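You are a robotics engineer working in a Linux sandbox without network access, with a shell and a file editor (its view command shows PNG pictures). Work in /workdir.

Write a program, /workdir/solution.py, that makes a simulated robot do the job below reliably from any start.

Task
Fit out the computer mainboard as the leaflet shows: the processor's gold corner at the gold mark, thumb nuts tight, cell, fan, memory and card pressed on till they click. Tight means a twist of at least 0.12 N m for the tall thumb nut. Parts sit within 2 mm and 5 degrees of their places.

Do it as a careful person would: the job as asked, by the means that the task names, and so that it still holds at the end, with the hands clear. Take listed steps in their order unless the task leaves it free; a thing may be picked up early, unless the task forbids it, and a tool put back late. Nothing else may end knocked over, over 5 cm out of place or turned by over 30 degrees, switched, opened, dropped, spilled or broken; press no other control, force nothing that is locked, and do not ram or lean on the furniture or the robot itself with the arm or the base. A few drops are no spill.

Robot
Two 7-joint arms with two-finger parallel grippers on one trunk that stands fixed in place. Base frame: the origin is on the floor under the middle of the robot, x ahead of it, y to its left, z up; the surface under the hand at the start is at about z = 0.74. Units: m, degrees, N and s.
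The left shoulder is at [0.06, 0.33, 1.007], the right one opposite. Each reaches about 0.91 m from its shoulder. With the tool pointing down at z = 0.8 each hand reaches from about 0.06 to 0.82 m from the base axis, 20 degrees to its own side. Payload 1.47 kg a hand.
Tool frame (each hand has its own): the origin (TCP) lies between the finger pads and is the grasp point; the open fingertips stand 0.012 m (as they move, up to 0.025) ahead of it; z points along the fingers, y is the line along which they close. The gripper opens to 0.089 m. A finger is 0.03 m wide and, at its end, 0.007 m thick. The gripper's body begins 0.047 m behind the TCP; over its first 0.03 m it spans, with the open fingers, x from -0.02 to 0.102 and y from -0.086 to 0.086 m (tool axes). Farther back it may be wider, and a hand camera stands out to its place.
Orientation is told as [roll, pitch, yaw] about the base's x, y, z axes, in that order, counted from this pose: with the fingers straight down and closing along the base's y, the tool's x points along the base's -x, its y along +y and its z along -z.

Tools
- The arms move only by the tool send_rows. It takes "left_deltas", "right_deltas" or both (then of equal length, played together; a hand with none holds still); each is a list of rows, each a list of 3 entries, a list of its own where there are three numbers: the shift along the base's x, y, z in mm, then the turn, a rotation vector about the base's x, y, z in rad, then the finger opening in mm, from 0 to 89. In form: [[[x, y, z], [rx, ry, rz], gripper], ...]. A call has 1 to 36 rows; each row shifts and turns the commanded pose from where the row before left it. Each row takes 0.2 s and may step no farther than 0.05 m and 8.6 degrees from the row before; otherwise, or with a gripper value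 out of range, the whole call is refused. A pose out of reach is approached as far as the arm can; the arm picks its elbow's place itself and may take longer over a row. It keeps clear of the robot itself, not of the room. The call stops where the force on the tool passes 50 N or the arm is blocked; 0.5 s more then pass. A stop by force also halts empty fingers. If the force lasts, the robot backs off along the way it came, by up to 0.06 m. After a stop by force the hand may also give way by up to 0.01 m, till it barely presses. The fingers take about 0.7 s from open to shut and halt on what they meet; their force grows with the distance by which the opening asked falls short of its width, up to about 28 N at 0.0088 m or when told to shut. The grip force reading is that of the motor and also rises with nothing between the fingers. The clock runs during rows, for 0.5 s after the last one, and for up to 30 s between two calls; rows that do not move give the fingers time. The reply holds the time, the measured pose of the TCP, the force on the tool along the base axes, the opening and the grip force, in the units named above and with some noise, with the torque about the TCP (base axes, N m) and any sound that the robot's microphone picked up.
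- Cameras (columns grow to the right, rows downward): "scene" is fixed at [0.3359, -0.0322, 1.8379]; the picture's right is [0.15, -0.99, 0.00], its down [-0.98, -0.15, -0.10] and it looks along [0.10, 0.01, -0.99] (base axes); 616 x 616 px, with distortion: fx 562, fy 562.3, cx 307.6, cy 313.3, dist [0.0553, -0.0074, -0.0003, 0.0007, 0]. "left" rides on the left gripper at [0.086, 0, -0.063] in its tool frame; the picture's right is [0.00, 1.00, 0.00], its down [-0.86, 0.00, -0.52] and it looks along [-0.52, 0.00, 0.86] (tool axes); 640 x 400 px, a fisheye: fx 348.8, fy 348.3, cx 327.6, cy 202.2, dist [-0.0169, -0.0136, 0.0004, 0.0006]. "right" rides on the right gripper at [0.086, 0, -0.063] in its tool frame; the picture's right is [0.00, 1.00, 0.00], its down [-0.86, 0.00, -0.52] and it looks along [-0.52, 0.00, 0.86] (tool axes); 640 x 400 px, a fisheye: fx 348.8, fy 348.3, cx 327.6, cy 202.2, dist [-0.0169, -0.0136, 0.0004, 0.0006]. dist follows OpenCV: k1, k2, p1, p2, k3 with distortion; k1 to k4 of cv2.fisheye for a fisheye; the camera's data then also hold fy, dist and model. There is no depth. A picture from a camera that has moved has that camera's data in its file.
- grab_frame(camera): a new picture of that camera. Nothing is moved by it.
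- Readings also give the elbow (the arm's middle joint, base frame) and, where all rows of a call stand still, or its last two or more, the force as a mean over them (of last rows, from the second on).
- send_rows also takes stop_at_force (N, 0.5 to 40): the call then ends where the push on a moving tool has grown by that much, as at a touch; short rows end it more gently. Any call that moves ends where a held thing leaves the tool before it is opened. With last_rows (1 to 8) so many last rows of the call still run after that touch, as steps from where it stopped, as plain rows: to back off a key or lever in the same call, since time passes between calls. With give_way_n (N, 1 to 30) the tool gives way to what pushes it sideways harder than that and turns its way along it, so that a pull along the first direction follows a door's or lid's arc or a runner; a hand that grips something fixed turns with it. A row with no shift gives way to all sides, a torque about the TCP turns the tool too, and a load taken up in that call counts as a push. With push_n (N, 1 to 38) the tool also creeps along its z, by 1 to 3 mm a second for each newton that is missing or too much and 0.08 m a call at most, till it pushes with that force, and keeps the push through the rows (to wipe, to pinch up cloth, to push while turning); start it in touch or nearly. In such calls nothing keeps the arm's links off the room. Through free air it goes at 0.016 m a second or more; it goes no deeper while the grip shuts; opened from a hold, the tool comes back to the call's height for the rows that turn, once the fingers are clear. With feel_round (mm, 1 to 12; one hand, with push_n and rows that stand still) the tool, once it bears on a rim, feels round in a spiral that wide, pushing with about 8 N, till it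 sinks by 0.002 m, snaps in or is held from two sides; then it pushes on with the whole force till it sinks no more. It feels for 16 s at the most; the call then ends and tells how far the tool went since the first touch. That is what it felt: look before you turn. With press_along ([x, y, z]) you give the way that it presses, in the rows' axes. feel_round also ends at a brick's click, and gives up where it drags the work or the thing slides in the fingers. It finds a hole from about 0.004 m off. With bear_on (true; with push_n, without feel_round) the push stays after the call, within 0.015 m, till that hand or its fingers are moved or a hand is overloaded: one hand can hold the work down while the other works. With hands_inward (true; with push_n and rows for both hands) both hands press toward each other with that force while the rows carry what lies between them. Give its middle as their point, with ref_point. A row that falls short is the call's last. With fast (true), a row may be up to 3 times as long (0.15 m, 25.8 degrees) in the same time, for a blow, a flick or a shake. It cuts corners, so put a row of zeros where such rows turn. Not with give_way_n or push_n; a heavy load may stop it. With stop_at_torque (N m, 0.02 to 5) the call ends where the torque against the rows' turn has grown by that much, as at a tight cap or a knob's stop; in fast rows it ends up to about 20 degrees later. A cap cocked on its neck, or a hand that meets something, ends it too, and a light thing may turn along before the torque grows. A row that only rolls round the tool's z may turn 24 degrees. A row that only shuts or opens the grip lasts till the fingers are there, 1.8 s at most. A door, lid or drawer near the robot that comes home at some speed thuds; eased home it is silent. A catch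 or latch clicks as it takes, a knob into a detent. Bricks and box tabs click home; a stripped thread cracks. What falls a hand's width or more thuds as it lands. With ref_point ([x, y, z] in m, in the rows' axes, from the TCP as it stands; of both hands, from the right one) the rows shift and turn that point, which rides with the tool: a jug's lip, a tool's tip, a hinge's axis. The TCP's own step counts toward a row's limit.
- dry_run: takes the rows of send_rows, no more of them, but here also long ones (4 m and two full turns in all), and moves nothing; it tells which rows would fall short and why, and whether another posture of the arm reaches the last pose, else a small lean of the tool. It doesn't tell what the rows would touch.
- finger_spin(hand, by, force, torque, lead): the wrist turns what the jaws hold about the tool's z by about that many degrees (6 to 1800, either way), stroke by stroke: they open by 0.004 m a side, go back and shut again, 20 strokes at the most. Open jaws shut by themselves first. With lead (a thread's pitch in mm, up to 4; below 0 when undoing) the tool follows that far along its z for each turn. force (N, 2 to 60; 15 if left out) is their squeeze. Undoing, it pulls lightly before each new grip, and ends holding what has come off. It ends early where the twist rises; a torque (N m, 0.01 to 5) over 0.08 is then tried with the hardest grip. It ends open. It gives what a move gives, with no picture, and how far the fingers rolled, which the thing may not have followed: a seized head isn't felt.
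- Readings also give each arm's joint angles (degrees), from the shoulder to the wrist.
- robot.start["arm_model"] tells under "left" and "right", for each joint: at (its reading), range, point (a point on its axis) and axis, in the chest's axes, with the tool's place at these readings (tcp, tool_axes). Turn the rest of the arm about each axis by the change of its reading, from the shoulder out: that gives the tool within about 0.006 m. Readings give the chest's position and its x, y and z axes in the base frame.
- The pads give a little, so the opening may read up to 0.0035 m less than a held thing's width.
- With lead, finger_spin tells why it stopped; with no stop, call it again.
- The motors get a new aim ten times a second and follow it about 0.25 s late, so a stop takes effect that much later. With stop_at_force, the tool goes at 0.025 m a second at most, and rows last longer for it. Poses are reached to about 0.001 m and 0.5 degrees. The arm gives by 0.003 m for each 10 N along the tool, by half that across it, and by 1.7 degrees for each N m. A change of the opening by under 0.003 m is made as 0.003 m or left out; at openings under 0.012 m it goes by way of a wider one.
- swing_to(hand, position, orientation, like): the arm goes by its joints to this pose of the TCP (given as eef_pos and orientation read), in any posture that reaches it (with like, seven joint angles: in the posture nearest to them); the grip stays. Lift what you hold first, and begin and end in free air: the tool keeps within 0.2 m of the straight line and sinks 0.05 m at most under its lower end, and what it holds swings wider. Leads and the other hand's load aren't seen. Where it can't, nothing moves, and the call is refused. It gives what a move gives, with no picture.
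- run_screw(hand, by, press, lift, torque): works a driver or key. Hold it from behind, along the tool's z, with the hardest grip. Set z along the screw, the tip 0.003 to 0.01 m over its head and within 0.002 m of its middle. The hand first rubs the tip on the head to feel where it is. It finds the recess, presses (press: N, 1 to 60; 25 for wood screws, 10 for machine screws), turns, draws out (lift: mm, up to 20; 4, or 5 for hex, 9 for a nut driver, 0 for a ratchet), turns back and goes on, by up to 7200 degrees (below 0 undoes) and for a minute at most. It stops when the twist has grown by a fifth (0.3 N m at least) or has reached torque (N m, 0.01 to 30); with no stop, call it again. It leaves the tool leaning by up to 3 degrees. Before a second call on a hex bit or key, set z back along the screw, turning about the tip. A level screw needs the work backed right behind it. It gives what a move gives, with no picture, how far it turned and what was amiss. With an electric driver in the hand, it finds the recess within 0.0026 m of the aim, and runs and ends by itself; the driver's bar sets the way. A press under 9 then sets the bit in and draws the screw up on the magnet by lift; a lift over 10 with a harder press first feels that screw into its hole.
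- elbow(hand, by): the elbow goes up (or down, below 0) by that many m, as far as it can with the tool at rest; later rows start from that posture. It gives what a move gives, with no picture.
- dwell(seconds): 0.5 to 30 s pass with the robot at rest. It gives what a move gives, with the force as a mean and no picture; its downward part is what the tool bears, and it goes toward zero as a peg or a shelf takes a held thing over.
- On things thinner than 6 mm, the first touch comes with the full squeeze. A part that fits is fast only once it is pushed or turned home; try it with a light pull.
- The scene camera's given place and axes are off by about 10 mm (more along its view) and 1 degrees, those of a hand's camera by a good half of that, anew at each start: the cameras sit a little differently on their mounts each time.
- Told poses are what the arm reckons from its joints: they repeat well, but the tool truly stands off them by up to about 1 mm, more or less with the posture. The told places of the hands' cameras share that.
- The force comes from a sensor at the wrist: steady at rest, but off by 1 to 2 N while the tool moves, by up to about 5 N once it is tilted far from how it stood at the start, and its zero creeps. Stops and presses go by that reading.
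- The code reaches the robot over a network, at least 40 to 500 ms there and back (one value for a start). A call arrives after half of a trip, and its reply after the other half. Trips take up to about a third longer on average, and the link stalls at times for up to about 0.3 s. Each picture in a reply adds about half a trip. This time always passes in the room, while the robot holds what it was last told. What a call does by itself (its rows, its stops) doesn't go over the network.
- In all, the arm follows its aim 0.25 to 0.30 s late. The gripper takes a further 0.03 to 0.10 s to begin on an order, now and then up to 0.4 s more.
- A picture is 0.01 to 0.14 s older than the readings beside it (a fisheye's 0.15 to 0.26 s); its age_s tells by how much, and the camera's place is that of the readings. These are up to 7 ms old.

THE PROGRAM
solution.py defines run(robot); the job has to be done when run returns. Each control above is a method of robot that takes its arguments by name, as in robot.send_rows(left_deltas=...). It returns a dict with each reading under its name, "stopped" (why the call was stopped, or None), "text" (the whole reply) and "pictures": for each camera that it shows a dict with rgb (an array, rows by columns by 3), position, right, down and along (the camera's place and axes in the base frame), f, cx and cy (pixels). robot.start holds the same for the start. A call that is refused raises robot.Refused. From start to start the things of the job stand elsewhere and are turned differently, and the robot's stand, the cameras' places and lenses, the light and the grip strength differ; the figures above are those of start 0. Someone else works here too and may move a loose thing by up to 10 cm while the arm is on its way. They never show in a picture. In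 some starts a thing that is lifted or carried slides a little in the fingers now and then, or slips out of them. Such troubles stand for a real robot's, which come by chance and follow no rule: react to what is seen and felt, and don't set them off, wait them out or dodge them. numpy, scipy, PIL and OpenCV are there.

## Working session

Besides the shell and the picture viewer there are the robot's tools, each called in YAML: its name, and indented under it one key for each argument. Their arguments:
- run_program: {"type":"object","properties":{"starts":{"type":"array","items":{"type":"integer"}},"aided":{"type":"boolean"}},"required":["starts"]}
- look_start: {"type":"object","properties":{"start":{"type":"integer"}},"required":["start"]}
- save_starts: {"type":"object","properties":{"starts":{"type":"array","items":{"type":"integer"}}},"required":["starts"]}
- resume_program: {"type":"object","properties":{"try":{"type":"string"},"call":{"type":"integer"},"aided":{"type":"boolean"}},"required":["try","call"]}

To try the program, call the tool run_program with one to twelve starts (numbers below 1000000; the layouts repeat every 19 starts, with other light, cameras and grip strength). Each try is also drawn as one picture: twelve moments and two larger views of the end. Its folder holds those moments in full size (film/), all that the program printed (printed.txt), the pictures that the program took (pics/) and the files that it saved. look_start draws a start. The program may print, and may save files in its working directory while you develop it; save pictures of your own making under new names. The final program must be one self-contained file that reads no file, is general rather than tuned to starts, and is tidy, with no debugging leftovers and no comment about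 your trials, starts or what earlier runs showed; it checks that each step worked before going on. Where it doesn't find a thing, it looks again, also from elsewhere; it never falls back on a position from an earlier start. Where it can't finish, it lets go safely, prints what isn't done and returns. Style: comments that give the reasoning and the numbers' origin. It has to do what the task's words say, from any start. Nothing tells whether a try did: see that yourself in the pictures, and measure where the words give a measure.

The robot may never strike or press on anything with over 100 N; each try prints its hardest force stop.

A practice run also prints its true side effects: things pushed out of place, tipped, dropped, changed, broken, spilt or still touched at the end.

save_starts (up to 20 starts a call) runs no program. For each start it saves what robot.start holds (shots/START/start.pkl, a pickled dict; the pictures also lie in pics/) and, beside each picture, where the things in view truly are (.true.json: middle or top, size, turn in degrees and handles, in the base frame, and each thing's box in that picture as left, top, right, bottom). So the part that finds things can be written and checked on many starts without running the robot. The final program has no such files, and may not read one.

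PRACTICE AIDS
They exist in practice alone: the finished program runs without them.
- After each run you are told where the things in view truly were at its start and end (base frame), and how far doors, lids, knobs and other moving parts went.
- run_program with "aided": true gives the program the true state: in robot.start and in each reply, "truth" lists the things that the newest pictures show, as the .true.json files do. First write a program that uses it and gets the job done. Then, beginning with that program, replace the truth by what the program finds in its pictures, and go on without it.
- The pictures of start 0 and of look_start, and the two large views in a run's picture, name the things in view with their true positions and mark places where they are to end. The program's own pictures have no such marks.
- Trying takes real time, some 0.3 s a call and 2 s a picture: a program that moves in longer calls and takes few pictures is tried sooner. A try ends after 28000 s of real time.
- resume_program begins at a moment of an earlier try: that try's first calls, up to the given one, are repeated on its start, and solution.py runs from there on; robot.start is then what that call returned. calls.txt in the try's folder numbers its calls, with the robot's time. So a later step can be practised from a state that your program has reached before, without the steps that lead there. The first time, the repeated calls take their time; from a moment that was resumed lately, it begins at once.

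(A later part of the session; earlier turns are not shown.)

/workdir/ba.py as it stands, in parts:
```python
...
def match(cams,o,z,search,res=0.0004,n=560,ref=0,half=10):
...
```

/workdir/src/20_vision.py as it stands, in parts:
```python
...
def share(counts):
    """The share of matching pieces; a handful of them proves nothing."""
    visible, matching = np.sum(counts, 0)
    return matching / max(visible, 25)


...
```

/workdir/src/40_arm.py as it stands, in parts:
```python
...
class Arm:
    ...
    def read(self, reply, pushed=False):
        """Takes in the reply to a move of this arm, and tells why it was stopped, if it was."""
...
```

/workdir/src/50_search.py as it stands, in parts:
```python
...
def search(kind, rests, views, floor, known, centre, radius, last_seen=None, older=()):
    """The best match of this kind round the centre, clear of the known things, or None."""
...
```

View /tmp/sheet.png

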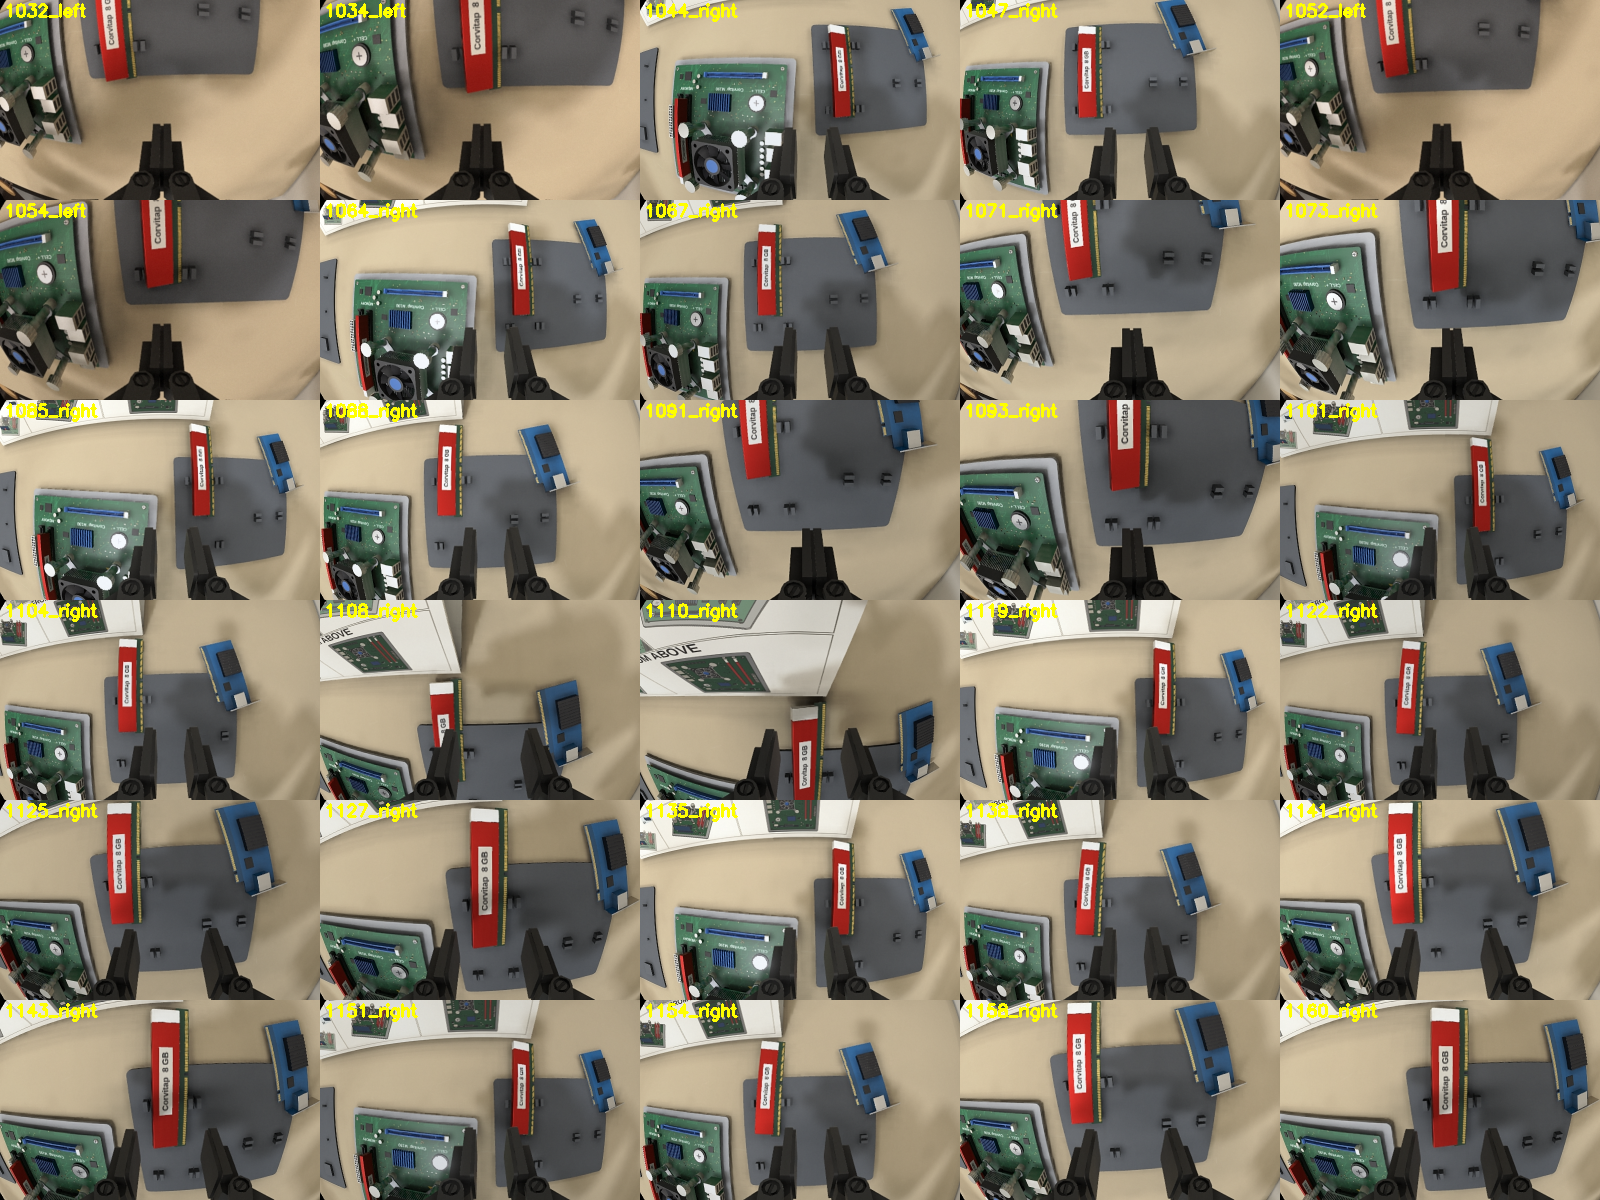

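```bash
cd /workdir; cat > slips.py <<'E'
import re,glob,sys
for f in sorted(glob.glob('runs/0*_start*/log.txt')):
    L=[re.sub(r'\s+',' ',l) for l in open(f).read().split('\n')]; inj=False; phase=''; hold=0; sw=0
    for i,l in enumerate(L):
        if l.startswith('@ PLAN'): inj=False
        if l.startswith('@ DROP'): inj=True
        m=re.match(r'@ (pick_up|hand_over|put_down|insert|show_load|press from|lowered)',l)
        if m: phase=m.group(1)
        if l.startswith('@ hold True'): hold=i
        if l.startswith('@ setback') and 'slipped' in l and not inj:
            calls=[x for x in L[hold:i] if x.startswith('#') and ' pic' not in x]
            nxt=next((x for x in L[i:i+80] if x.startswith('@ note True')),'')
            m=re.search(r'-> \[([^\]]*)\]',calls[-1]) if calls else None
            print(f.split('/')[1][:12],l.split('the ')[1].split(' has')[0][:9],phase,len(calls),'swing' if calls and 'swing' in calls[-1] else '',m.group(1) if m else '','|',re.sub(r' share.*? rest',' r',nxt[12:])[:75].split(' TRUE')[0].split('[',1)[-1])
E
python3 slips.py
```

```text
023_start1 cell insert 4 swing 579.8, 148.3, 834.9 | 576.5 170. 744.8] yaw -0.0 tilt 0.1 r 1
024_start105 spacer show_load 62  732.0, 40.9, 825.4 | 675.8 33.3 762. ] yaw 101.7 tilt 86.2 r 4B
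024_start105 thumb nut pick_up 2  818.9, 363.2, 815.7 | 824.2 347.5 740.7] yaw 0.5 tilt 6.5 r 3
024_start109 cell insert 7  561.5, 161.3, 798.7 | 552.8 165.6 759.9] yaw 0.0 tilt 1.2 r 2B
024_start110 heat sink pick_up 1  397.2, -238.3, 798.3 |  397.3 -238.7 740.5] yaw 54.6 tilt 0.1 r 1
024_start110 thumb nut pick_up 2  711.9, 186.7, 814.3 | 741. 127.7 740.8] yaw 0.3 tilt 1.4 r 3
024_start112 spacer pick_up 2  692.9, 103.4, 832.7 | 694.9 101.8 756.2] yaw -0.3 tilt 3.1 r 3B
024_start112 thumb nut hand_over 3 swing 480.0, 15.7, 855.0 |  644.2 -137. 773.7] yaw -139.7 tilt 92.0 r 4B
024_start113 spacer insert 3 swing 586.1, 350.8, 832.3 | 548.8 385.4 744.6] yaw 0.7 tilt 2.0 r 1
024_start97 cell insert 3  607.6, 290.6, 825.9 | 642.4 35.8 770.8] yaw -0.2 tilt 7.6 r 2B
025_start109 cell hand_over 1  420.2, 24.6, 905.4 | 350.4 -84.1 740.9] yaw -0.1 tilt 6.5 r 1
026_start200 thumb nut pick_up 2  682.4, 288.1, 812.4 | 689.2 291.3 740.5] yaw 1.2 tilt 7.2 r 3
026_start200 thumb nut hand_over 3  820.9, 354.2, 875.2 | 839.9 381.5 745.3] yaw -119.0 tilt 85.0 r 2
026_start205 spacer insert 9  638.9, 22.4, 800.5 | 639.1 22.3 756.4] yaw 0.2 tilt 0.0 r 3B
026_start207 thumb nut hand_over 4 swing 423.6, 23.4, 839.1 | 409.5 58.5 744.4] yaw -97.2 tilt 83.5 r 2
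026_start208 cell pick_up 1  560.3, 340.4, 793.7 | 520.1 307.8 754.1] yaw -179.7 tilt 93.6 r 3
028_start192 processor pick_up 1  607.1, 200.2, 797.6 | 601. 200. 750.4] yaw -90.4 tilt 0.0 r 1
030_start213 spacer put_down 8 swing 504.5, 133.0, 860.4 | 490.9 166.3 746. ] yaw 92.5 tilt 90.0 r 4B
031_start229 spacer insert 3 swing 584.7, 183.7, 835.6 | 574.1 217.1 743.8] yaw 0.6 tilt 0.0 r 1
031_start229 thumb nut pick_up 2  754.7, 152.1, 816.4 | 773.4 160. 745.7] yaw -164.9 tilt 79.7 r 2
031_start229 thumb nut pick_up 1  762.7, 157.6, 792.2 | 775.8 162. 744.6] yaw -163.6 tilt 80.4 r 2
031_start240 card pick_up 2  749.0, -360.1, 817.8 |  695.4 -370.5 741.9] yaw 158.8 tilt 88.0 r 2
```

```bash
cd /workdir; cat rv.py; cat dev.py | head -40; cat rec.py | head -50
```

```text
"""views of a development run, rebuilt offline"""
import os
os.environ['OMP_NUM_THREADS']='1'; os.environ['OPENBLAS_NUM_THREADS']='1'
from dev import *
KS={k.name:k for k in vars(main).values() if isinstance(k,Kind)}
def rdir(r):
    a,b=str(r).split('_'); return '/workdir/runs/%03d_start%s'%(int(a),b)
def recs(r):
    out=[]
    with open(rdir(r)+'/views.pkl','rb') as f:
        while True:
            try: out.append(pickle.load(f))
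            except EOFError: break
    files=sorted((p for p in glob.glob(rdir(r)+'/pics/*.png') if not os.path.basename(p).startswith('000_')),key=lambda p:int(os.path.basename(p).split('_')[0]))
    for d,p in zip(out,files):
        d['file']=p; assert d['arm'] in p
    return out[:len(files)]
def view(d,mount=None,balance=None):
    c=Camera(); c.mount=d['mount'] if mount is None else mount; c.balance=d['balance'] if balance is None else balance
    v=View(dict(rgb=np.array(Image.open(d['file']).convert('RGB')),f=d['focus'][0],fy=d['focus'][1],cx=d['centre'][0],cy=d['centre'][1],dist=d['dist']),d['tool'],d['opening'],c)
    v.d=d; return v
def rest_of(k,p,r):
    R=k.rests+k.fallen+k.propped
    if r<len(k.rests): return R[r]
    return max(k.propped if r>=len(k.rests)+len(k.fallen) else k.fallen,key=lambda q:(p@inv(q.pose))[2,2])
def scene(d):
    s=Scene(); s.board=d['board']; s.things=[Thing(KS[n],p,rest_of(KS[n],p,r)) for n,p,r in d['things']]; s.mounted=[(KS[n],p) for n,p in d['mounted']]; return s
def near(R,n): return min(R,key=lambda d:abs(d['n']-n))
class Fake: pass
def arms(r):
    f=Fake(); f.start=pickle.load(open(rdir(r)+'/start.pkl','rb')); return Arm(f,'left'),Arm(f,'right')
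def lab(im,t): 
    im=np.ascontiguousarray(im); cv2.putText(im,t,(3,14),0,0.5,(255,255,0)); return im
if __name__=='__main__':
    R=recs(sys.argv[1]); ds=[near(R,int(n)) for n in sys.argv[2:]]
    save('/workdir/v/rv.png',tile([lab(view(d).raw,'%d %s %s'%(d['n'],d['arm'],'/'.join(d['stack']))) for d in ds],2 if len(ds)>1 else 1))
import glob,pickle,sys,copy,time
src=''.join(open(f).read() for f in sorted(glob.glob('/workdir/src/*.py')))
open('/workdir/main.py','w').write(src)
sys.path.insert(0,'/workdir')
from main import *
import main
from PIL import Image
np.set_printoptions(precision=2,suppress=True,linewidth=170)
def save(path,im): Image.fromarray(np.ascontiguousarray(np.clip(im,0,255).astype(np.uint8))).save(path)
def tile(ims,cols):
    h=max(i.shape[0] for i in ims); w=max(i.shape[1] for i in ims)
    W=np.zeros((h*((len(ims)+cols-1)//cols),w*cols,3),np.uint8)
    for j,i in enumerate(ims):
        if i.ndim==2: i=np.dstack([i]*3)
        W[(j//cols)*h:(j//cols)*h+i.shape[0],(j%cols)*w:(j%cols)*w+i.shape[1]]=np.clip(i,0,255)
    return W
def draw(view,items,scale=2,crop=None,size=None,label=''):
    """items: (shape,pose) in base frame; green=match, red=miss"""
    pts=[];res=[]
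    for shape,pose in items:
        pieces,px,nr=view.outline(shape,inv(view.pose)@pose)
        if not len(pieces): continue
        off,st=view.edges_near(pieces,px,nr,2); ok=np.clip(st/CLEAR_EDGE-0.5,0,1)*np.clip(2-1.4*np.abs(off),0,1)>0.5
        res.append((px,nr,ok)); pts.append(px)
    x0,y0,x1,y1=0,0,640,400
    if crop is not None and pts:
        P=np.vstack(pts); c=(P.min(0)+P.max(0))/2; h=max((P.max(0)-P.min(0)).max()/2+crop,20)
        x0,y0,x1,y1=int(c[0]-h),int(c[1]-h),int(c[0]-h)+int(2*h),int(c[1]-h)+int(2*h)
    if size: scale=size/(x1-x0)
    M=np.array([[scale,0,-x0*scale],[0,scale,-y0*scale]],float)
    im=cv2.warpAffine(view.raw,M,(int((x1-x0)*scale),int((y1-y0)*scale)),flags=cv2.INTER_CUBIC)
    for px,nr,ok in res:
        for p,n,o in zip(px,nr,ok):
            q=(p-[x0,y0])*scale; t=n[::-1]*[1,-1]*1.5
            cv2.line(im,tuple(np.int32((q-t)*16)),tuple(np.int32((q+t)*16)),(0,255,0) if o else (255,0,255),1,cv2.LINE_AA,4)
    cv2.putText(im,label,(3,14),0,0.45,(255,255,0))
    return im
from scipy.optimize import least_squares
def fitdims(make,p0,vp,reaches=(4,3,2,2),sig=2.0,fixed=()):
    """make(p)->Shape with constant piece count; vp: list of (view, pose)"""
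import pickle,numpy as np,time
def log(*a):
    with open('log.txt','a') as f: print(*a,file=f)
class Rec:
    """logs the calls of a development run"""
    def __init__(s,robot):
        s.r=robot; s.Refused=robot.Refused; s.start=dict(robot.start); s.n=0; s.pics=0; s.truth=robot.start.get('truth')
        if 'arm_model' not in s.start:
            st=pickle.load(open('/workdir/shots/0/start.pkl','rb')); s.start['arm_model']=st['arm_model']; log('no arm model')
    def __getattr__(s,k):
        f=getattr(s.r,k)
        def call(**kw):
            s.n+=1; t=time.time()
            try: r=f(**kw)
            except s.Refused as e: log('#%d'%s.n,k,'REFUSED',e); raise
            if r.get('truth'): s.truth=r['truth']
            if k=='grab_frame': log('#%d'%s.n,'pic',kw['camera']); return r
            n=kw.get('hand') or ('left' if 'left_deltas' in kw else 'right'); rows=kw.get(n+'_deltas')
            arg={a:b for a,b in kw.items() if 'deltas' not in a and a not in('hand','position','orientation','like')}
            what='%d rows %s %.0fdeg g%.1f'%(len(rows),np.round(np.sum([x[0] for x in rows],0),1),np.degrees(np.linalg.norm(np.sum([x[1] for x in rows],0))),rows[-1][2]) if rows else ''
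            extra=[l for l in r['text'].split('\n') if l and not l.startswith(('left_','right_','chest','clock','stops so','left joints','right joints'))]
            extra=[l.replace('the force on the tool changed by as much as was asked','FORCE').split('; the commanded pose')[0] for l in extra]
            if n+'_eef_pos' in r:
                log('#%d t=%.0f'%(s.n,r['clock']),n[0].upper(),k[:5],what,arg or '','->',np.round(np.array(r[n+'_eef_pos'])*1000,1).tolist(),r[n+'_orientation'],'F',r[n+'_ft_force'],'T',r[n+'_wrist_torque'],'o%.1f'%(r[n+'_opening']*1000),r[n+'_finger_force'],'q',np.round(r[n+'_joint angles']).astype(int).tolist(),extra or '','(%.1fs)'%(time.time()-t))
            else: log('#%d'%s.n,k,extra)
            return r
        return call
```

```bash
cd /workdir && wc -l src/*.py && cat src/00_about.py src/10_geometry.py src/20_vision.py
```

```text
    10 src/00_about.py
   130 src/10_geometry.py
   321 src/20_vision.py
   141 src/30_models.py
   278 src/40_arm.py
    92 src/45_calibrate.py
   220 src/50_search.py
    99 src/60_grips.py
   241 src/70_plan.py
   656 src/80_job.py
  2188 total
"""Fits out the mainboard in the leaflet's order: processor, cell, four spacers, heat sink, four
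thumb nuts, fan, two memory sticks and card.

The hand cameras are first calibrated on the board, and heights on the table by touch. Everything
is then found by fitting edge models to their pictures. For each part a plan is sought: one hand
takes it and fits it, or hands it to the other, or lays it down at a better place. The part is
looked at again just before it is taken and while it is held, and it is lowered till it touches.
A click, the twist or a picture then has to show that it is home. A part that has been moved, has
slipped or has not gone in is looked for and fitted anew.
"""
import contextlib
import copy
import functools
import itertools
import re

import cv2
import numpy as np
from numpy.linalg import inv, norm
from scipy.optimize import least_squares
from scipy.spatial.transform import Rotation

# ---------------------------------------------------------------------------
# Poses: 4 x 4 matrices, in mm; angles in degrees
# ---------------------------------------------------------------------------

UP = np.array([0.0, 0.0, 1.0])


def shift(x=0.0, y=0.0, z=0.0):
    pose = np.eye(4)
    pose[:3, 3] = x, y, z
    return pose


def turn(x=0.0, y=0.0, z=0.0):
    """The turn with this rotation vector."""
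    pose = np.eye(4)
    pose[:3, :3] = cv2.Rodrigues(np.radians([x, y, z], dtype=float))[0]
    return pose


def over(height):
    """The turn that puts a thing of this height on its head."""
    return shift(z=height) @ turn(x=180)


def step(six):
    return shift(*six[:3]) @ turn(*six[3:6])


def apply(pose, points):
    return np.asarray(points, float) @ pose[:3, :3].T + pose[:3, 3]


def place_of(pose):
    return pose[:3, 3].copy()


def yaw_of(pose):
    return np.degrees(np.arctan2(pose[1, 0], pose[0, 0]))


def tilt_of(pose):
    """How far the pose's z stands from the vertical."""
    return np.degrees(np.arccos(np.clip(pose[2, 2], -1, 1)))


def turn_between(a, b):
    """The rotation vector (rad, base axes) that takes the axes of a to those of b."""
    return Rotation.from_matrix(b[:3, :3] @ a[:3, :3].T).as_rotvec()


def apart(a, b):
    """The distance and the angle between two poses."""
    return norm(a[:3, 3] - b[:3, 3]), np.degrees(norm(turn_between(a, b)))


def unit(vectors):
    vectors = np.asarray(vectors, float)
    return vectors / np.maximum(norm(vectors, axis=-1, keepdims=True), 1e-9)


def box(x0, x1, y0, y1, z0, z1):
    return np.array([[x0, y0, z0], [x1, y1, z1]], float)


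def opposite(corners):
    """A box turned half round the z axis."""
    return np.sort(corners * [-1, -1, 1], axis=0)


def disc(radius, z0, z1):
    """Three boxes that make up a cylinder, to within 4 % of its radius."""
    return [box(-a, a, -b, b, z0, z1) for a, b in radius * np.array([(0.96, 0.4), (0.73, 0.73), (0.4, 0.96)])]


def hidden(points, eye, boxes):
    """Which points have one of the boxes between them and the eye (all in the boxes' frame)."""
    if not len(boxes):
        return np.zeros(len(points), bool)
    ray = eye - points
    ray[np.abs(ray) < 1e-6] = 1e-6
    cuts = (np.asarray(boxes)[:, :, None] - points) / ray
    enters, leaves = cuts.min(1).max(-1), cuts.max(1).min(-1)
    return ((enters < leaves) & (leaves > 0) & (enters < 1)).any(0)


def solids(pose, boxes):
    """Boxes at a pose (or at many) as rows of their middle, their three axes and their half sizes."""
    boxes, pose = np.asarray(boxes, float), np.asarray(pose)[..., None, :, :]
    axes = np.swapaxes(pose[..., :3, :3], -1, -2)
    middle = pose[..., :3, 3] + np.einsum('...k,...kj->...j', boxes.mean(1), axes)
    parts = middle, axes[..., 0, :], axes[..., 1, :], axes[..., 2, :], (boxes[:, 1] - boxes[:, 0]) / 2
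    return np.stack(np.broadcast_arrays(*parts), -2)


def heights(rows):
    """The lowest and the highest point of each of these solids."""
    half = np.sum(np.abs(rows[:, 1:4, 2]) * rows[:, 4], -1)
    return rows[:, 0, 2] - half, rows[:, 0, 2] + half


def gaps(a, b, far=40.0):
    """The room between each solid of a and each of b: the widest gap along any of their 15
    separating axes. It is negative where they overlap, and is not worked out beyond far."""
    shape, a = a.shape[:-2], a.reshape(-1, 5, 3)
    between = b[:, 0] - a[:, None, 0]
    outside = np.abs(np.einsum('abj,bkj->abk', between, b[:, 1:4])) - b[:, 4]
    near = np.nonzero(outside.max(-1) < far + norm(a[:, None, 4], axis=-1))
    a, b = a[near[0]], b[near[1]]
    crossed = np.cross(a[:, 1:4, None], b[:, None, 1:4]).reshape(-1, 9, 3)
    axes = np.concatenate([a[:, 1:4], b[:, 1:4], unit(crossed + 1e-6)], 1)
    widths = sum(np.abs(axes @ (s[:, 1:4] * s[:, 4, :, None]).transpose(0, 2, 1)).sum(-1) for s in (a, b))
    spans = np.abs(np.einsum('nkj,nj->nk', axes, between[near]))
    room = np.full(between.shape[:2], far)
    room[near] = np.minimum((spans - widths).max(1, initial=-np.inf), far)
    return room.reshape(*shape, -1)


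# ---------------------------------------------------------------------------
# Seeing: edge models, fitted to the pictures of the hand cameras
# ---------------------------------------------------------------------------

# How the inside of an outline differs from what lies round it, as weights of red, green
# and blue. The hues sum to zero, so shade and shadow don't count. ANY takes every change.
LIGHT, DARK = unit([1, 1, 1]), unit([-1, -1, -1])
GREEN, GOLD = unit([-1, 1, 0]), unit([1, 0, -1])
BLUE, RED = unit([-1, 0, 1]), unit([2, -1, -1])
ANY = np.zeros(3)


def rect(x0, x1, y0, y1):
    return [(x0, y0), (x1, y0), (x1, y1), (x0, y1)]


def square(x, y, half):
    return rect(x - half, x + half, y - half, y + half)


def circle(x, y, radius, sides=24):
    angles = np.arange(sides) * 2 * np.pi / sides
    return np.c_[np.cos(angles), np.sin(angles)] * radius * 1.004 + (x, y)


class Shape:
    """A thing as short pieces of edge, and as boxes that hide edges and stand in the way."""

    def __init__(self, *boxes):
        self.boxes = list(boxes)
        # A piece: place, direction, outward direction, its two faces' normals, contrast.
        self.pieces = np.zeros((0, 6, 3))

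    def edge(self, a, b, outward, face, other_face, contrast, spacing):
        a, b = np.asarray(a, float), np.asarray(b, float)
        count = max(1, round(norm(b - a) / spacing))
        pieces = np.tile(np.array([a, unit(b - a), unit(outward), face, other_face, contrast]), (count, 1, 1))
        pieces[:, 0] += (np.arange(count)[:, None] + 0.5) / count * (b - a)
        self.pieces = np.concatenate([self.pieces, pieces])
        return self

    def patch(self, outline, z, contrast, spacing=2.0):
        """A flat mark that faces +z. Outlines run anticlockwise."""
        for a, b in zip(outline, np.roll(outline, -1, 0)):
            side = unit([b[1] - a[1], a[0] - b[0], 0])
            self.edge([*a, z], [*b, z], side, UP, np.zeros(3), contrast, spacing)
        return self

    def prism(self, outline, z0, z1, contrast, spacing=2.0):
        """A body of one colour; only its silhouette is looked for."""
        following = np.roll(outline, -1, 0)
        sides = [unit([b[1] - a[1], a[0] - b[0], 0]) for a, b in zip(outline, following)]
        for a, b, side, before in zip(outline, following, sides, np.roll(sides, 1, 0)):
            self.edge([*a, z1], [*b, z1], side + UP, UP, side, contrast, spacing)
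            self.edge([*a, z0], [*b, z0], side - UP, -UP, side, contrast, spacing)
            if z1 - z0 > 2 * spacing:
                self.edge([*a, z0], [*a, z1], side + before, before, side, contrast, spacing)
        return self

    def add(self, other, pose):
        """Takes in another shape, put at this pose."""
        pieces = other.pieces.copy()
        pieces[:, :5] = pieces[:, :5] @ pose[:3, :3].T
        pieces[:, 0] += pose[:3, 3]
        self.pieces = np.concatenate([self.pieces, pieces])
        for corners in other.boxes:
            corners = apply(pose, list(itertools.product(*corners.T)))
            self.boxes.append(np.array([corners.min(0), corners.max(0)]))
        return self

    def seen_from(self, eye):
        """The pieces that show as an outline: one of their faces is turned to the eye, one not.
        A flat mark that is seen nearly edge-on is left out, as it would match any line."""
        first, second = np.einsum('nkj,nj->kn', self.pieces[:, 3:5], unit(eye - self.pieces[:, 0]))
        pieces = self.pieces[np.where(self.pieces[:, 4].any(-1), (first > 0) != (second > 0), first > 0.15)]
        # The boxes are shrunk a little so that they don't hide their own edges.
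        shrunk = [b + np.minimum(0.7, (b[1] - b[0]) / 2.5) * [[1], [-1]] for b in self.boxes]
        return pieces[~hidden(pieces[:, 0], eye, shrunk)]


def tip_z(opening):
    """How far the fingertips stand ahead of the TCP. They swing on 55 mm links, which gives
    the stated 12 mm when open and 25 mm at the most."""
    return np.sqrt(55.0 ** 2 - (opening / 2 - 8.9) ** 2) - 30.04


# Points all over a cube, for the lens bends a box's edges.
CUBE = np.array(list(itertools.product(np.linspace(-1, 1, 5), repeat=3)))


class View:
    """A picture of a hand camera, with the tool's pose and the opening at that moment."""

    def __init__(self, picture, tool, opening, camera):
        self.tool, self.opening, self.camera = tool, opening, camera
        self.raw, self.original = picture['rgb'], self
        self.changed = None  # a mask, if only what has changed since an earlier picture is of interest
        self.blank = np.zeros(self.raw.shape[:2], np.uint8)
        self.focus = np.array([picture['f'], picture.get('fy', picture['f'])])
        self.centre = np.array([picture['cx'], picture['cy']])
        self.dist = np.asarray(picture['dist'], float)[:4]
        self.size = np.array(self.raw.shape[1::-1])
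        tip, half = tip_z(opening), opening / 2
        finger = [box(-17, 17, half - 1.5, half + 11, -30, tip + 1.5), box(-20, 20, half - 5, half + 30, -60, tip - 36)]
        self.fingers = finger + [opposite(b) for b in finger]

    @property
    def pose(self):
        return self.tool @ self.camera.mount

    def without(self, things, margin=2.5):
        """The same view with these things blanked out, lest their edges be taken for another's."""
        view = copy.copy(self)
        view.blank = self.blank.copy()
        for solid in (solid for thing in things for solid in thing.solids):
            hull = self.pixels(apply(inv(self.pose), solid[0] + (CUBE * (solid[4] + margin)) @ solid[1:4]))
            cv2.fillConvexPoly(view.blank, cv2.convexHull(np.int32(hull)), 1)
        return view

    def since(self, earlier, z):
        """The same view, in which only what is new counts. The earlier one is from nearly the
        same place; the two are laid over each other for things at about this height."""
        grid = np.float32(np.indices(self.size)).T
        lens = np.c_[np.diag([*self.focus, 1])[:, :2], [*self.centre, 1]]
        rays = at_height(cv2.fisheye.undistortPoints(grid.reshape(-1, 1, 2), lens, self.dist).reshape(grid.shape), 1.0)
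        points = rays * (z - self.pose[2, 3]) / (rays @ self.pose[2, :3])[..., None]
        before = earlier.pixels(apply(inv(earlier.pose) @ self.pose, points))
        # The arm may sway by a pixel, and fine fins flicker from picture to picture.
        now = self.sample(grid, 1.6)
        then = np.array([earlier.sample(before + slip, 1.6) for slip in circle(0, 0, 1.3, 6)])
        grain = np.minimum(*(cv2.blur(norm(view.sample(at) - view.sample(at, 1.6), axis=-1), (7, 7))
                             for view, at in ((self, grid), (earlier, before))))
        change = norm(now - np.clip(now, then.min(0), then.max(0)), axis=-1) > 0.14 * (now.mean(-1) + 20) + 2 * grain
        view = copy.copy(self)
        view.changed = cv2.dilate(np.float32(cv2.blur(np.float32(change), (7, 7)) > 0.55), np.ones((7, 7)))
        return view

    def is_new(self, pixels):
        """1 where these pixels show something that counts, else 0."""
        return 1.0 if self.changed is None else cv2.remap(self.changed, np.float32(pixels), None, cv2.INTER_NEAREST)

    def pixels(self, points):
        """Points in the camera's frame to pixels (the fisheye model of OpenCV)."""
        off_axis = np.hypot(points[..., 0], points[..., 1])
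        angle = np.minimum(np.arctan2(off_axis, points[..., 2]), 1.4)
        bent = angle * np.polyval([*self.dist[::-1], 1], angle ** 2)
        return points[..., :2] * (bent / np.maximum(off_axis, 1e-9))[..., None] * self.focus + self.centre

    def shows(self, points, margin=4, fingers=True):
        """Which points (camera frame) lie in the picture, not blanked out nor behind a finger."""
        pixels = self.pixels(points)
        # The lens leaves the picture's corners black, from a radius of about 1.03 f on.
        inside = ((pixels > margin) & (pixels < self.size - 1 - margin)).all(-1)
        inside &= norm((pixels - self.centre) / self.focus, axis=-1) < 1.0
        inside &= self.blank[tuple(np.int32(np.clip(pixels, 0, self.size - 1)).T[::-1])] == 0
        if fingers:
            mount = self.camera.mount
            inside &= ~hidden(apply(mount, points), place_of(mount), self.fingers)
        return inside

    def sample(self, pixels, blur=0.7):
        picture = smoothed(self.original, blur, tuple(self.camera.balance))
        return cv2.remap(picture, pixels.astype(np.float32), None, cv2.INTER_LINEAR, None, cv2.BORDER_REPLICATE)

    def colours(self, points):
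        """The colours at those of the points (base frame) that the picture shows."""
        points = apply(inv(self.pose), points)
        points = points[self.shows(points)]
        return self.sample(self.pixels(points)[None])[0] if len(points) else np.zeros((0, 3))

    def plan(self, grid):
        """The picture laid onto a grid of points (base frame), and where it shows them."""
        points = apply(inv(self.pose), grid)
        return self.sample(self.pixels(points)), self.shows(points.reshape(-1, 3)).reshape(grid.shape[:2])

    def outline(self, shape, relative):
        """The visible pieces of a shape at this pose in the camera's frame: the pieces, their
        pixels, and their outward normals in the picture."""
        return self.trace(shape.seen_from(place_of(inv(relative))), relative)

    def trace(self, pieces, relative):
        pieces = pieces[self.shows(apply(relative, pieces[:, 0]))]
        here, ahead, outside = (self.pixels(apply(relative, pieces[:, 0] + 0.2 * d))
                                for d in (0, pieces[:, 1], pieces[:, 2]))
        normal = unit(ahead - here)[:, ::-1] * [1, -1]
        normal *= np.sign(np.sum(normal * (outside - here), 1))[:, None]
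        return pieces, here, normal

    def edges_near(self, pieces, pixels, normal, reach):
        """For each piece the offset (px, along its normal) and the strength of the best edge."""
        offsets = np.arange(-reach - 2, reach + 3)
        line = pixels[:, None] + offsets[:, None] * normal[:, None]
        across = normal[:, None, ::-1] * [1, -1]
        profile = sum(self.sample(line + k * across) for k in (-1, 0, 1)) / 3
        strength = contrast_of(profile[:, :-2], profile[:, 2:], pieces[:, None, 5], relative=False)
        brightness = profile.mean((1, 2))[:, None] + 40
        before, middle, after = strength[:, :-2], strength[:, 1:-1], strength[:, 2:]
        peak = ((middle >= before) & (middle > after)) * self.is_new(line[:, 2:-2])
        # Among clear edges the nearest wins; a faint one must be much nearer.
        merit = peak * np.clip(middle / brightness, 0, 0.3) ** 0.5 * np.exp(-0.5 * (offsets[2:-2] / (0.7 * reach)) ** 2)
        # Bright metal has highlights just inside its outline, so of its edges the outermost wins.
        farther_out = np.maximum.accumulate((middle * peak)[:, ::-1], 1)[:, ::-1]
        farther_out = np.c_[farther_out[:, 1:], np.zeros(len(pieces))] * ~pieces[:, 5].any(-1)[:, None]
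        merit /= 1 + np.clip(farther_out / brightness / CLEAR_EDGE, 0, 1.5) ** 2 / 2
        best = np.arange(len(pieces)), merit.argmax(1)
        curve = np.minimum(before[best] - 2 * middle[best] + after[best], -1e-6)
        fine = np.clip(0.5 * (before[best] - after[best]) / curve, -0.5, 0.5)
        return offsets[2:-2][best[1]] + fine, (middle * peak / brightness)[best]


@functools.lru_cache(maxsize=8)
def smoothed(view, blur, balance):
    return cv2.GaussianBlur(view.raw * np.float32(balance), (0, 0), blur)


def contrast_of(inside, outside, weights, relative=True):
    change = inside - outside
    contrast = np.where(weights.any(-1), np.einsum('...j,...j', change, weights),
                        0.8 * np.sqrt(np.einsum('...j,...j', change, change)))
    return contrast / (np.einsum('...j->...', inside + outside) / 6 + 40) if relative else contrast


CLEAR_EDGE = 0.06  # relative contrast over 2 px; grain and the mats' shading stay under half of it


def adjust(sightings, spread, reaches=(8, 5, 3, 2)):
    """Finds the unknowns that lay model edges best on picture edges.

    A sighting is (view, shape, relative), where relative(unknowns) is the shape's pose in the
    camera's frame. The unknowns start at zero and are expected within their spread.
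    Returns them, and for each sighting the count of visible pieces and of those that match.
    """
    spread = np.asarray(spread, float)
    x = np.zeros(len(spread))
    free = np.flatnonzero(spread)
    for reach in reaches:
        found = []
        for view, shape, relative in sightings:
            pieces, pixels, normal = view.outline(shape, relative(x))
            if len(pieces):
                offset, strength = view.edges_near(pieces, pixels, normal, reach)
                found.append((view, relative, pieces[:, 0], pixels + offset[:, None] * normal, normal, strength))
        if not found:
            return x, np.zeros((len(sightings), 2))

        def misses(x):
            return np.concatenate([np.sum((view.pixels(apply(relative(x), points)) - edge) * normal, 1)
                                   for view, relative, points, edge, normal, _ in found])

        strength = np.concatenate([f[5] for f in found])
        trust = np.clip(strength / CLEAR_EDGE - 0.5, 0, 1)
        miss = misses(x)
        slopes = np.stack([(misses(x + 0.01 * np.eye(len(x))[i]) - miss) / 0.01 for i in free], 1)
        # Neighbouring pieces err together, so each counts as if good to about 2 px.
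        prior, change = 4 / spread[free] ** 2, np.zeros(len(free))
        for scale in np.geomspace(reach, 0.2 * reach + 0.1, 6):
            weight = trust / (1 + ((miss + slopes @ change) / scale) ** 2) ** 1.5
            change = np.linalg.solve(slopes.T @ (slopes * weight[:, None]) + np.diag(prior),
                                     -slopes.T @ (weight * miss) - prior * x[free])
        x[free] += change
    return x, np.array([matches(view, shape, relative(x)) for view, shape, relative in sightings])


def matches(view, shape, relative):
    """The count of the shape's visible pieces, and of those with a clear edge within a pixel."""
    pieces, pixels, normal = view.outline(shape, relative)
    if not len(pieces):
        return 0, 0
    offset, strength = view.edges_near(pieces, pixels, normal, 2)
    return len(pieces), np.sum(np.clip(strength / CLEAR_EDGE - 0.5, 0, 1) * np.clip(2 - 1.4 * np.abs(offset), 0, 1))


def share(counts):
    """The share of matching pieces; a handful of them proves nothing."""
    visible, matching = np.sum(counts, 0)
    return matching / max(visible, 25)


def refine(shape, views, pose, spread, reaches=(8, 5, 3, 2)):
    """The best pose near this one, and its share of matching edges. The spread (three shifts,
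    three turns) counts along the base's axes, round the pose's origin."""
    origin = shift(*place_of(pose))
    axes = inv(origin) @ pose
    sightings = [(view, shape, lambda x, before=inv(view.pose) @ origin: before @ step(x) @ axes) for view in views]
    x, counts = adjust(sightings, spread, reaches)
    return origin @ step(x) @ axes, share(counts)


def sweep(shape, view, pose, offsets, slack):
    """How well the shape's outline fits (1 at best) at this pose moved by each of the level
    offsets. An edge may be off by about the slack (mm)."""
    to_camera = inv(view.pose)
    whole = shape.seen_from(apply(inv(pose), place_of(view.pose)))
    whole = whole[np.linspace(0, len(whole) - 1, min(len(whole), 80)).astype(int)]
    pieces, pixels, normal = view.trace(whole, to_camera @ pose)
    if len(pieces) < 8:
        return np.zeros(len(offsets))
    # Over a few centimetres the pixels follow the offsets in proportion.
    points = apply(to_camera @ pose, pieces[:, 0])
    slopes = np.array([view.pixels(points + to_camera[:3, k]) - pixels for k in (0, 1)])
    moved = pixels + np.tensordot(offsets, slopes, 1)
    reach = max(1.3, slack * np.median(norm(slopes, axis=-1)))
    blur = max(0.7, round(reach) / 2)
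    core, inside, outside, beyond = (view.sample(moved + k * reach * normal, blur) for k in (-2, -1, 1, 2.5))
    fit = contrast_of(inside, outside, pieces[:, 5]) / (2 * CLEAR_EDGE)
    # Bright metal mirrors the ground along its flanks, so its core counts too. And as an edge of
    # any colour is found all over clutter, it needs plain ground beyond it.
    plain = ~pieces[:, 5].any(-1)
    core, clutter = (contrast_of(c[:, plain], outside[:, plain], ANY) / (2 * CLEAR_EDGE) for c in (core, beyond))
    fit[:, plain] = np.clip(np.maximum(core, fit[:, plain]) - clutter + 0.2, 0, 1)
    return (np.clip(fit, -0.5, 1) * view.is_new(moved)).sum(1) / max(len(pieces), 0.7 * len(whole))


def lattice(x0, x1, y0, y1, pitch):
    return np.stack(np.meshgrid(np.arange(x0, x1 + 1e-6, pitch), np.arange(y0, y1 + 1e-6, pitch), indexing='ij'), -1)


def at_height(places, z):
    return np.concatenate([places, np.broadcast_to(z, places.shape[:-1])[..., None]], -1)
```

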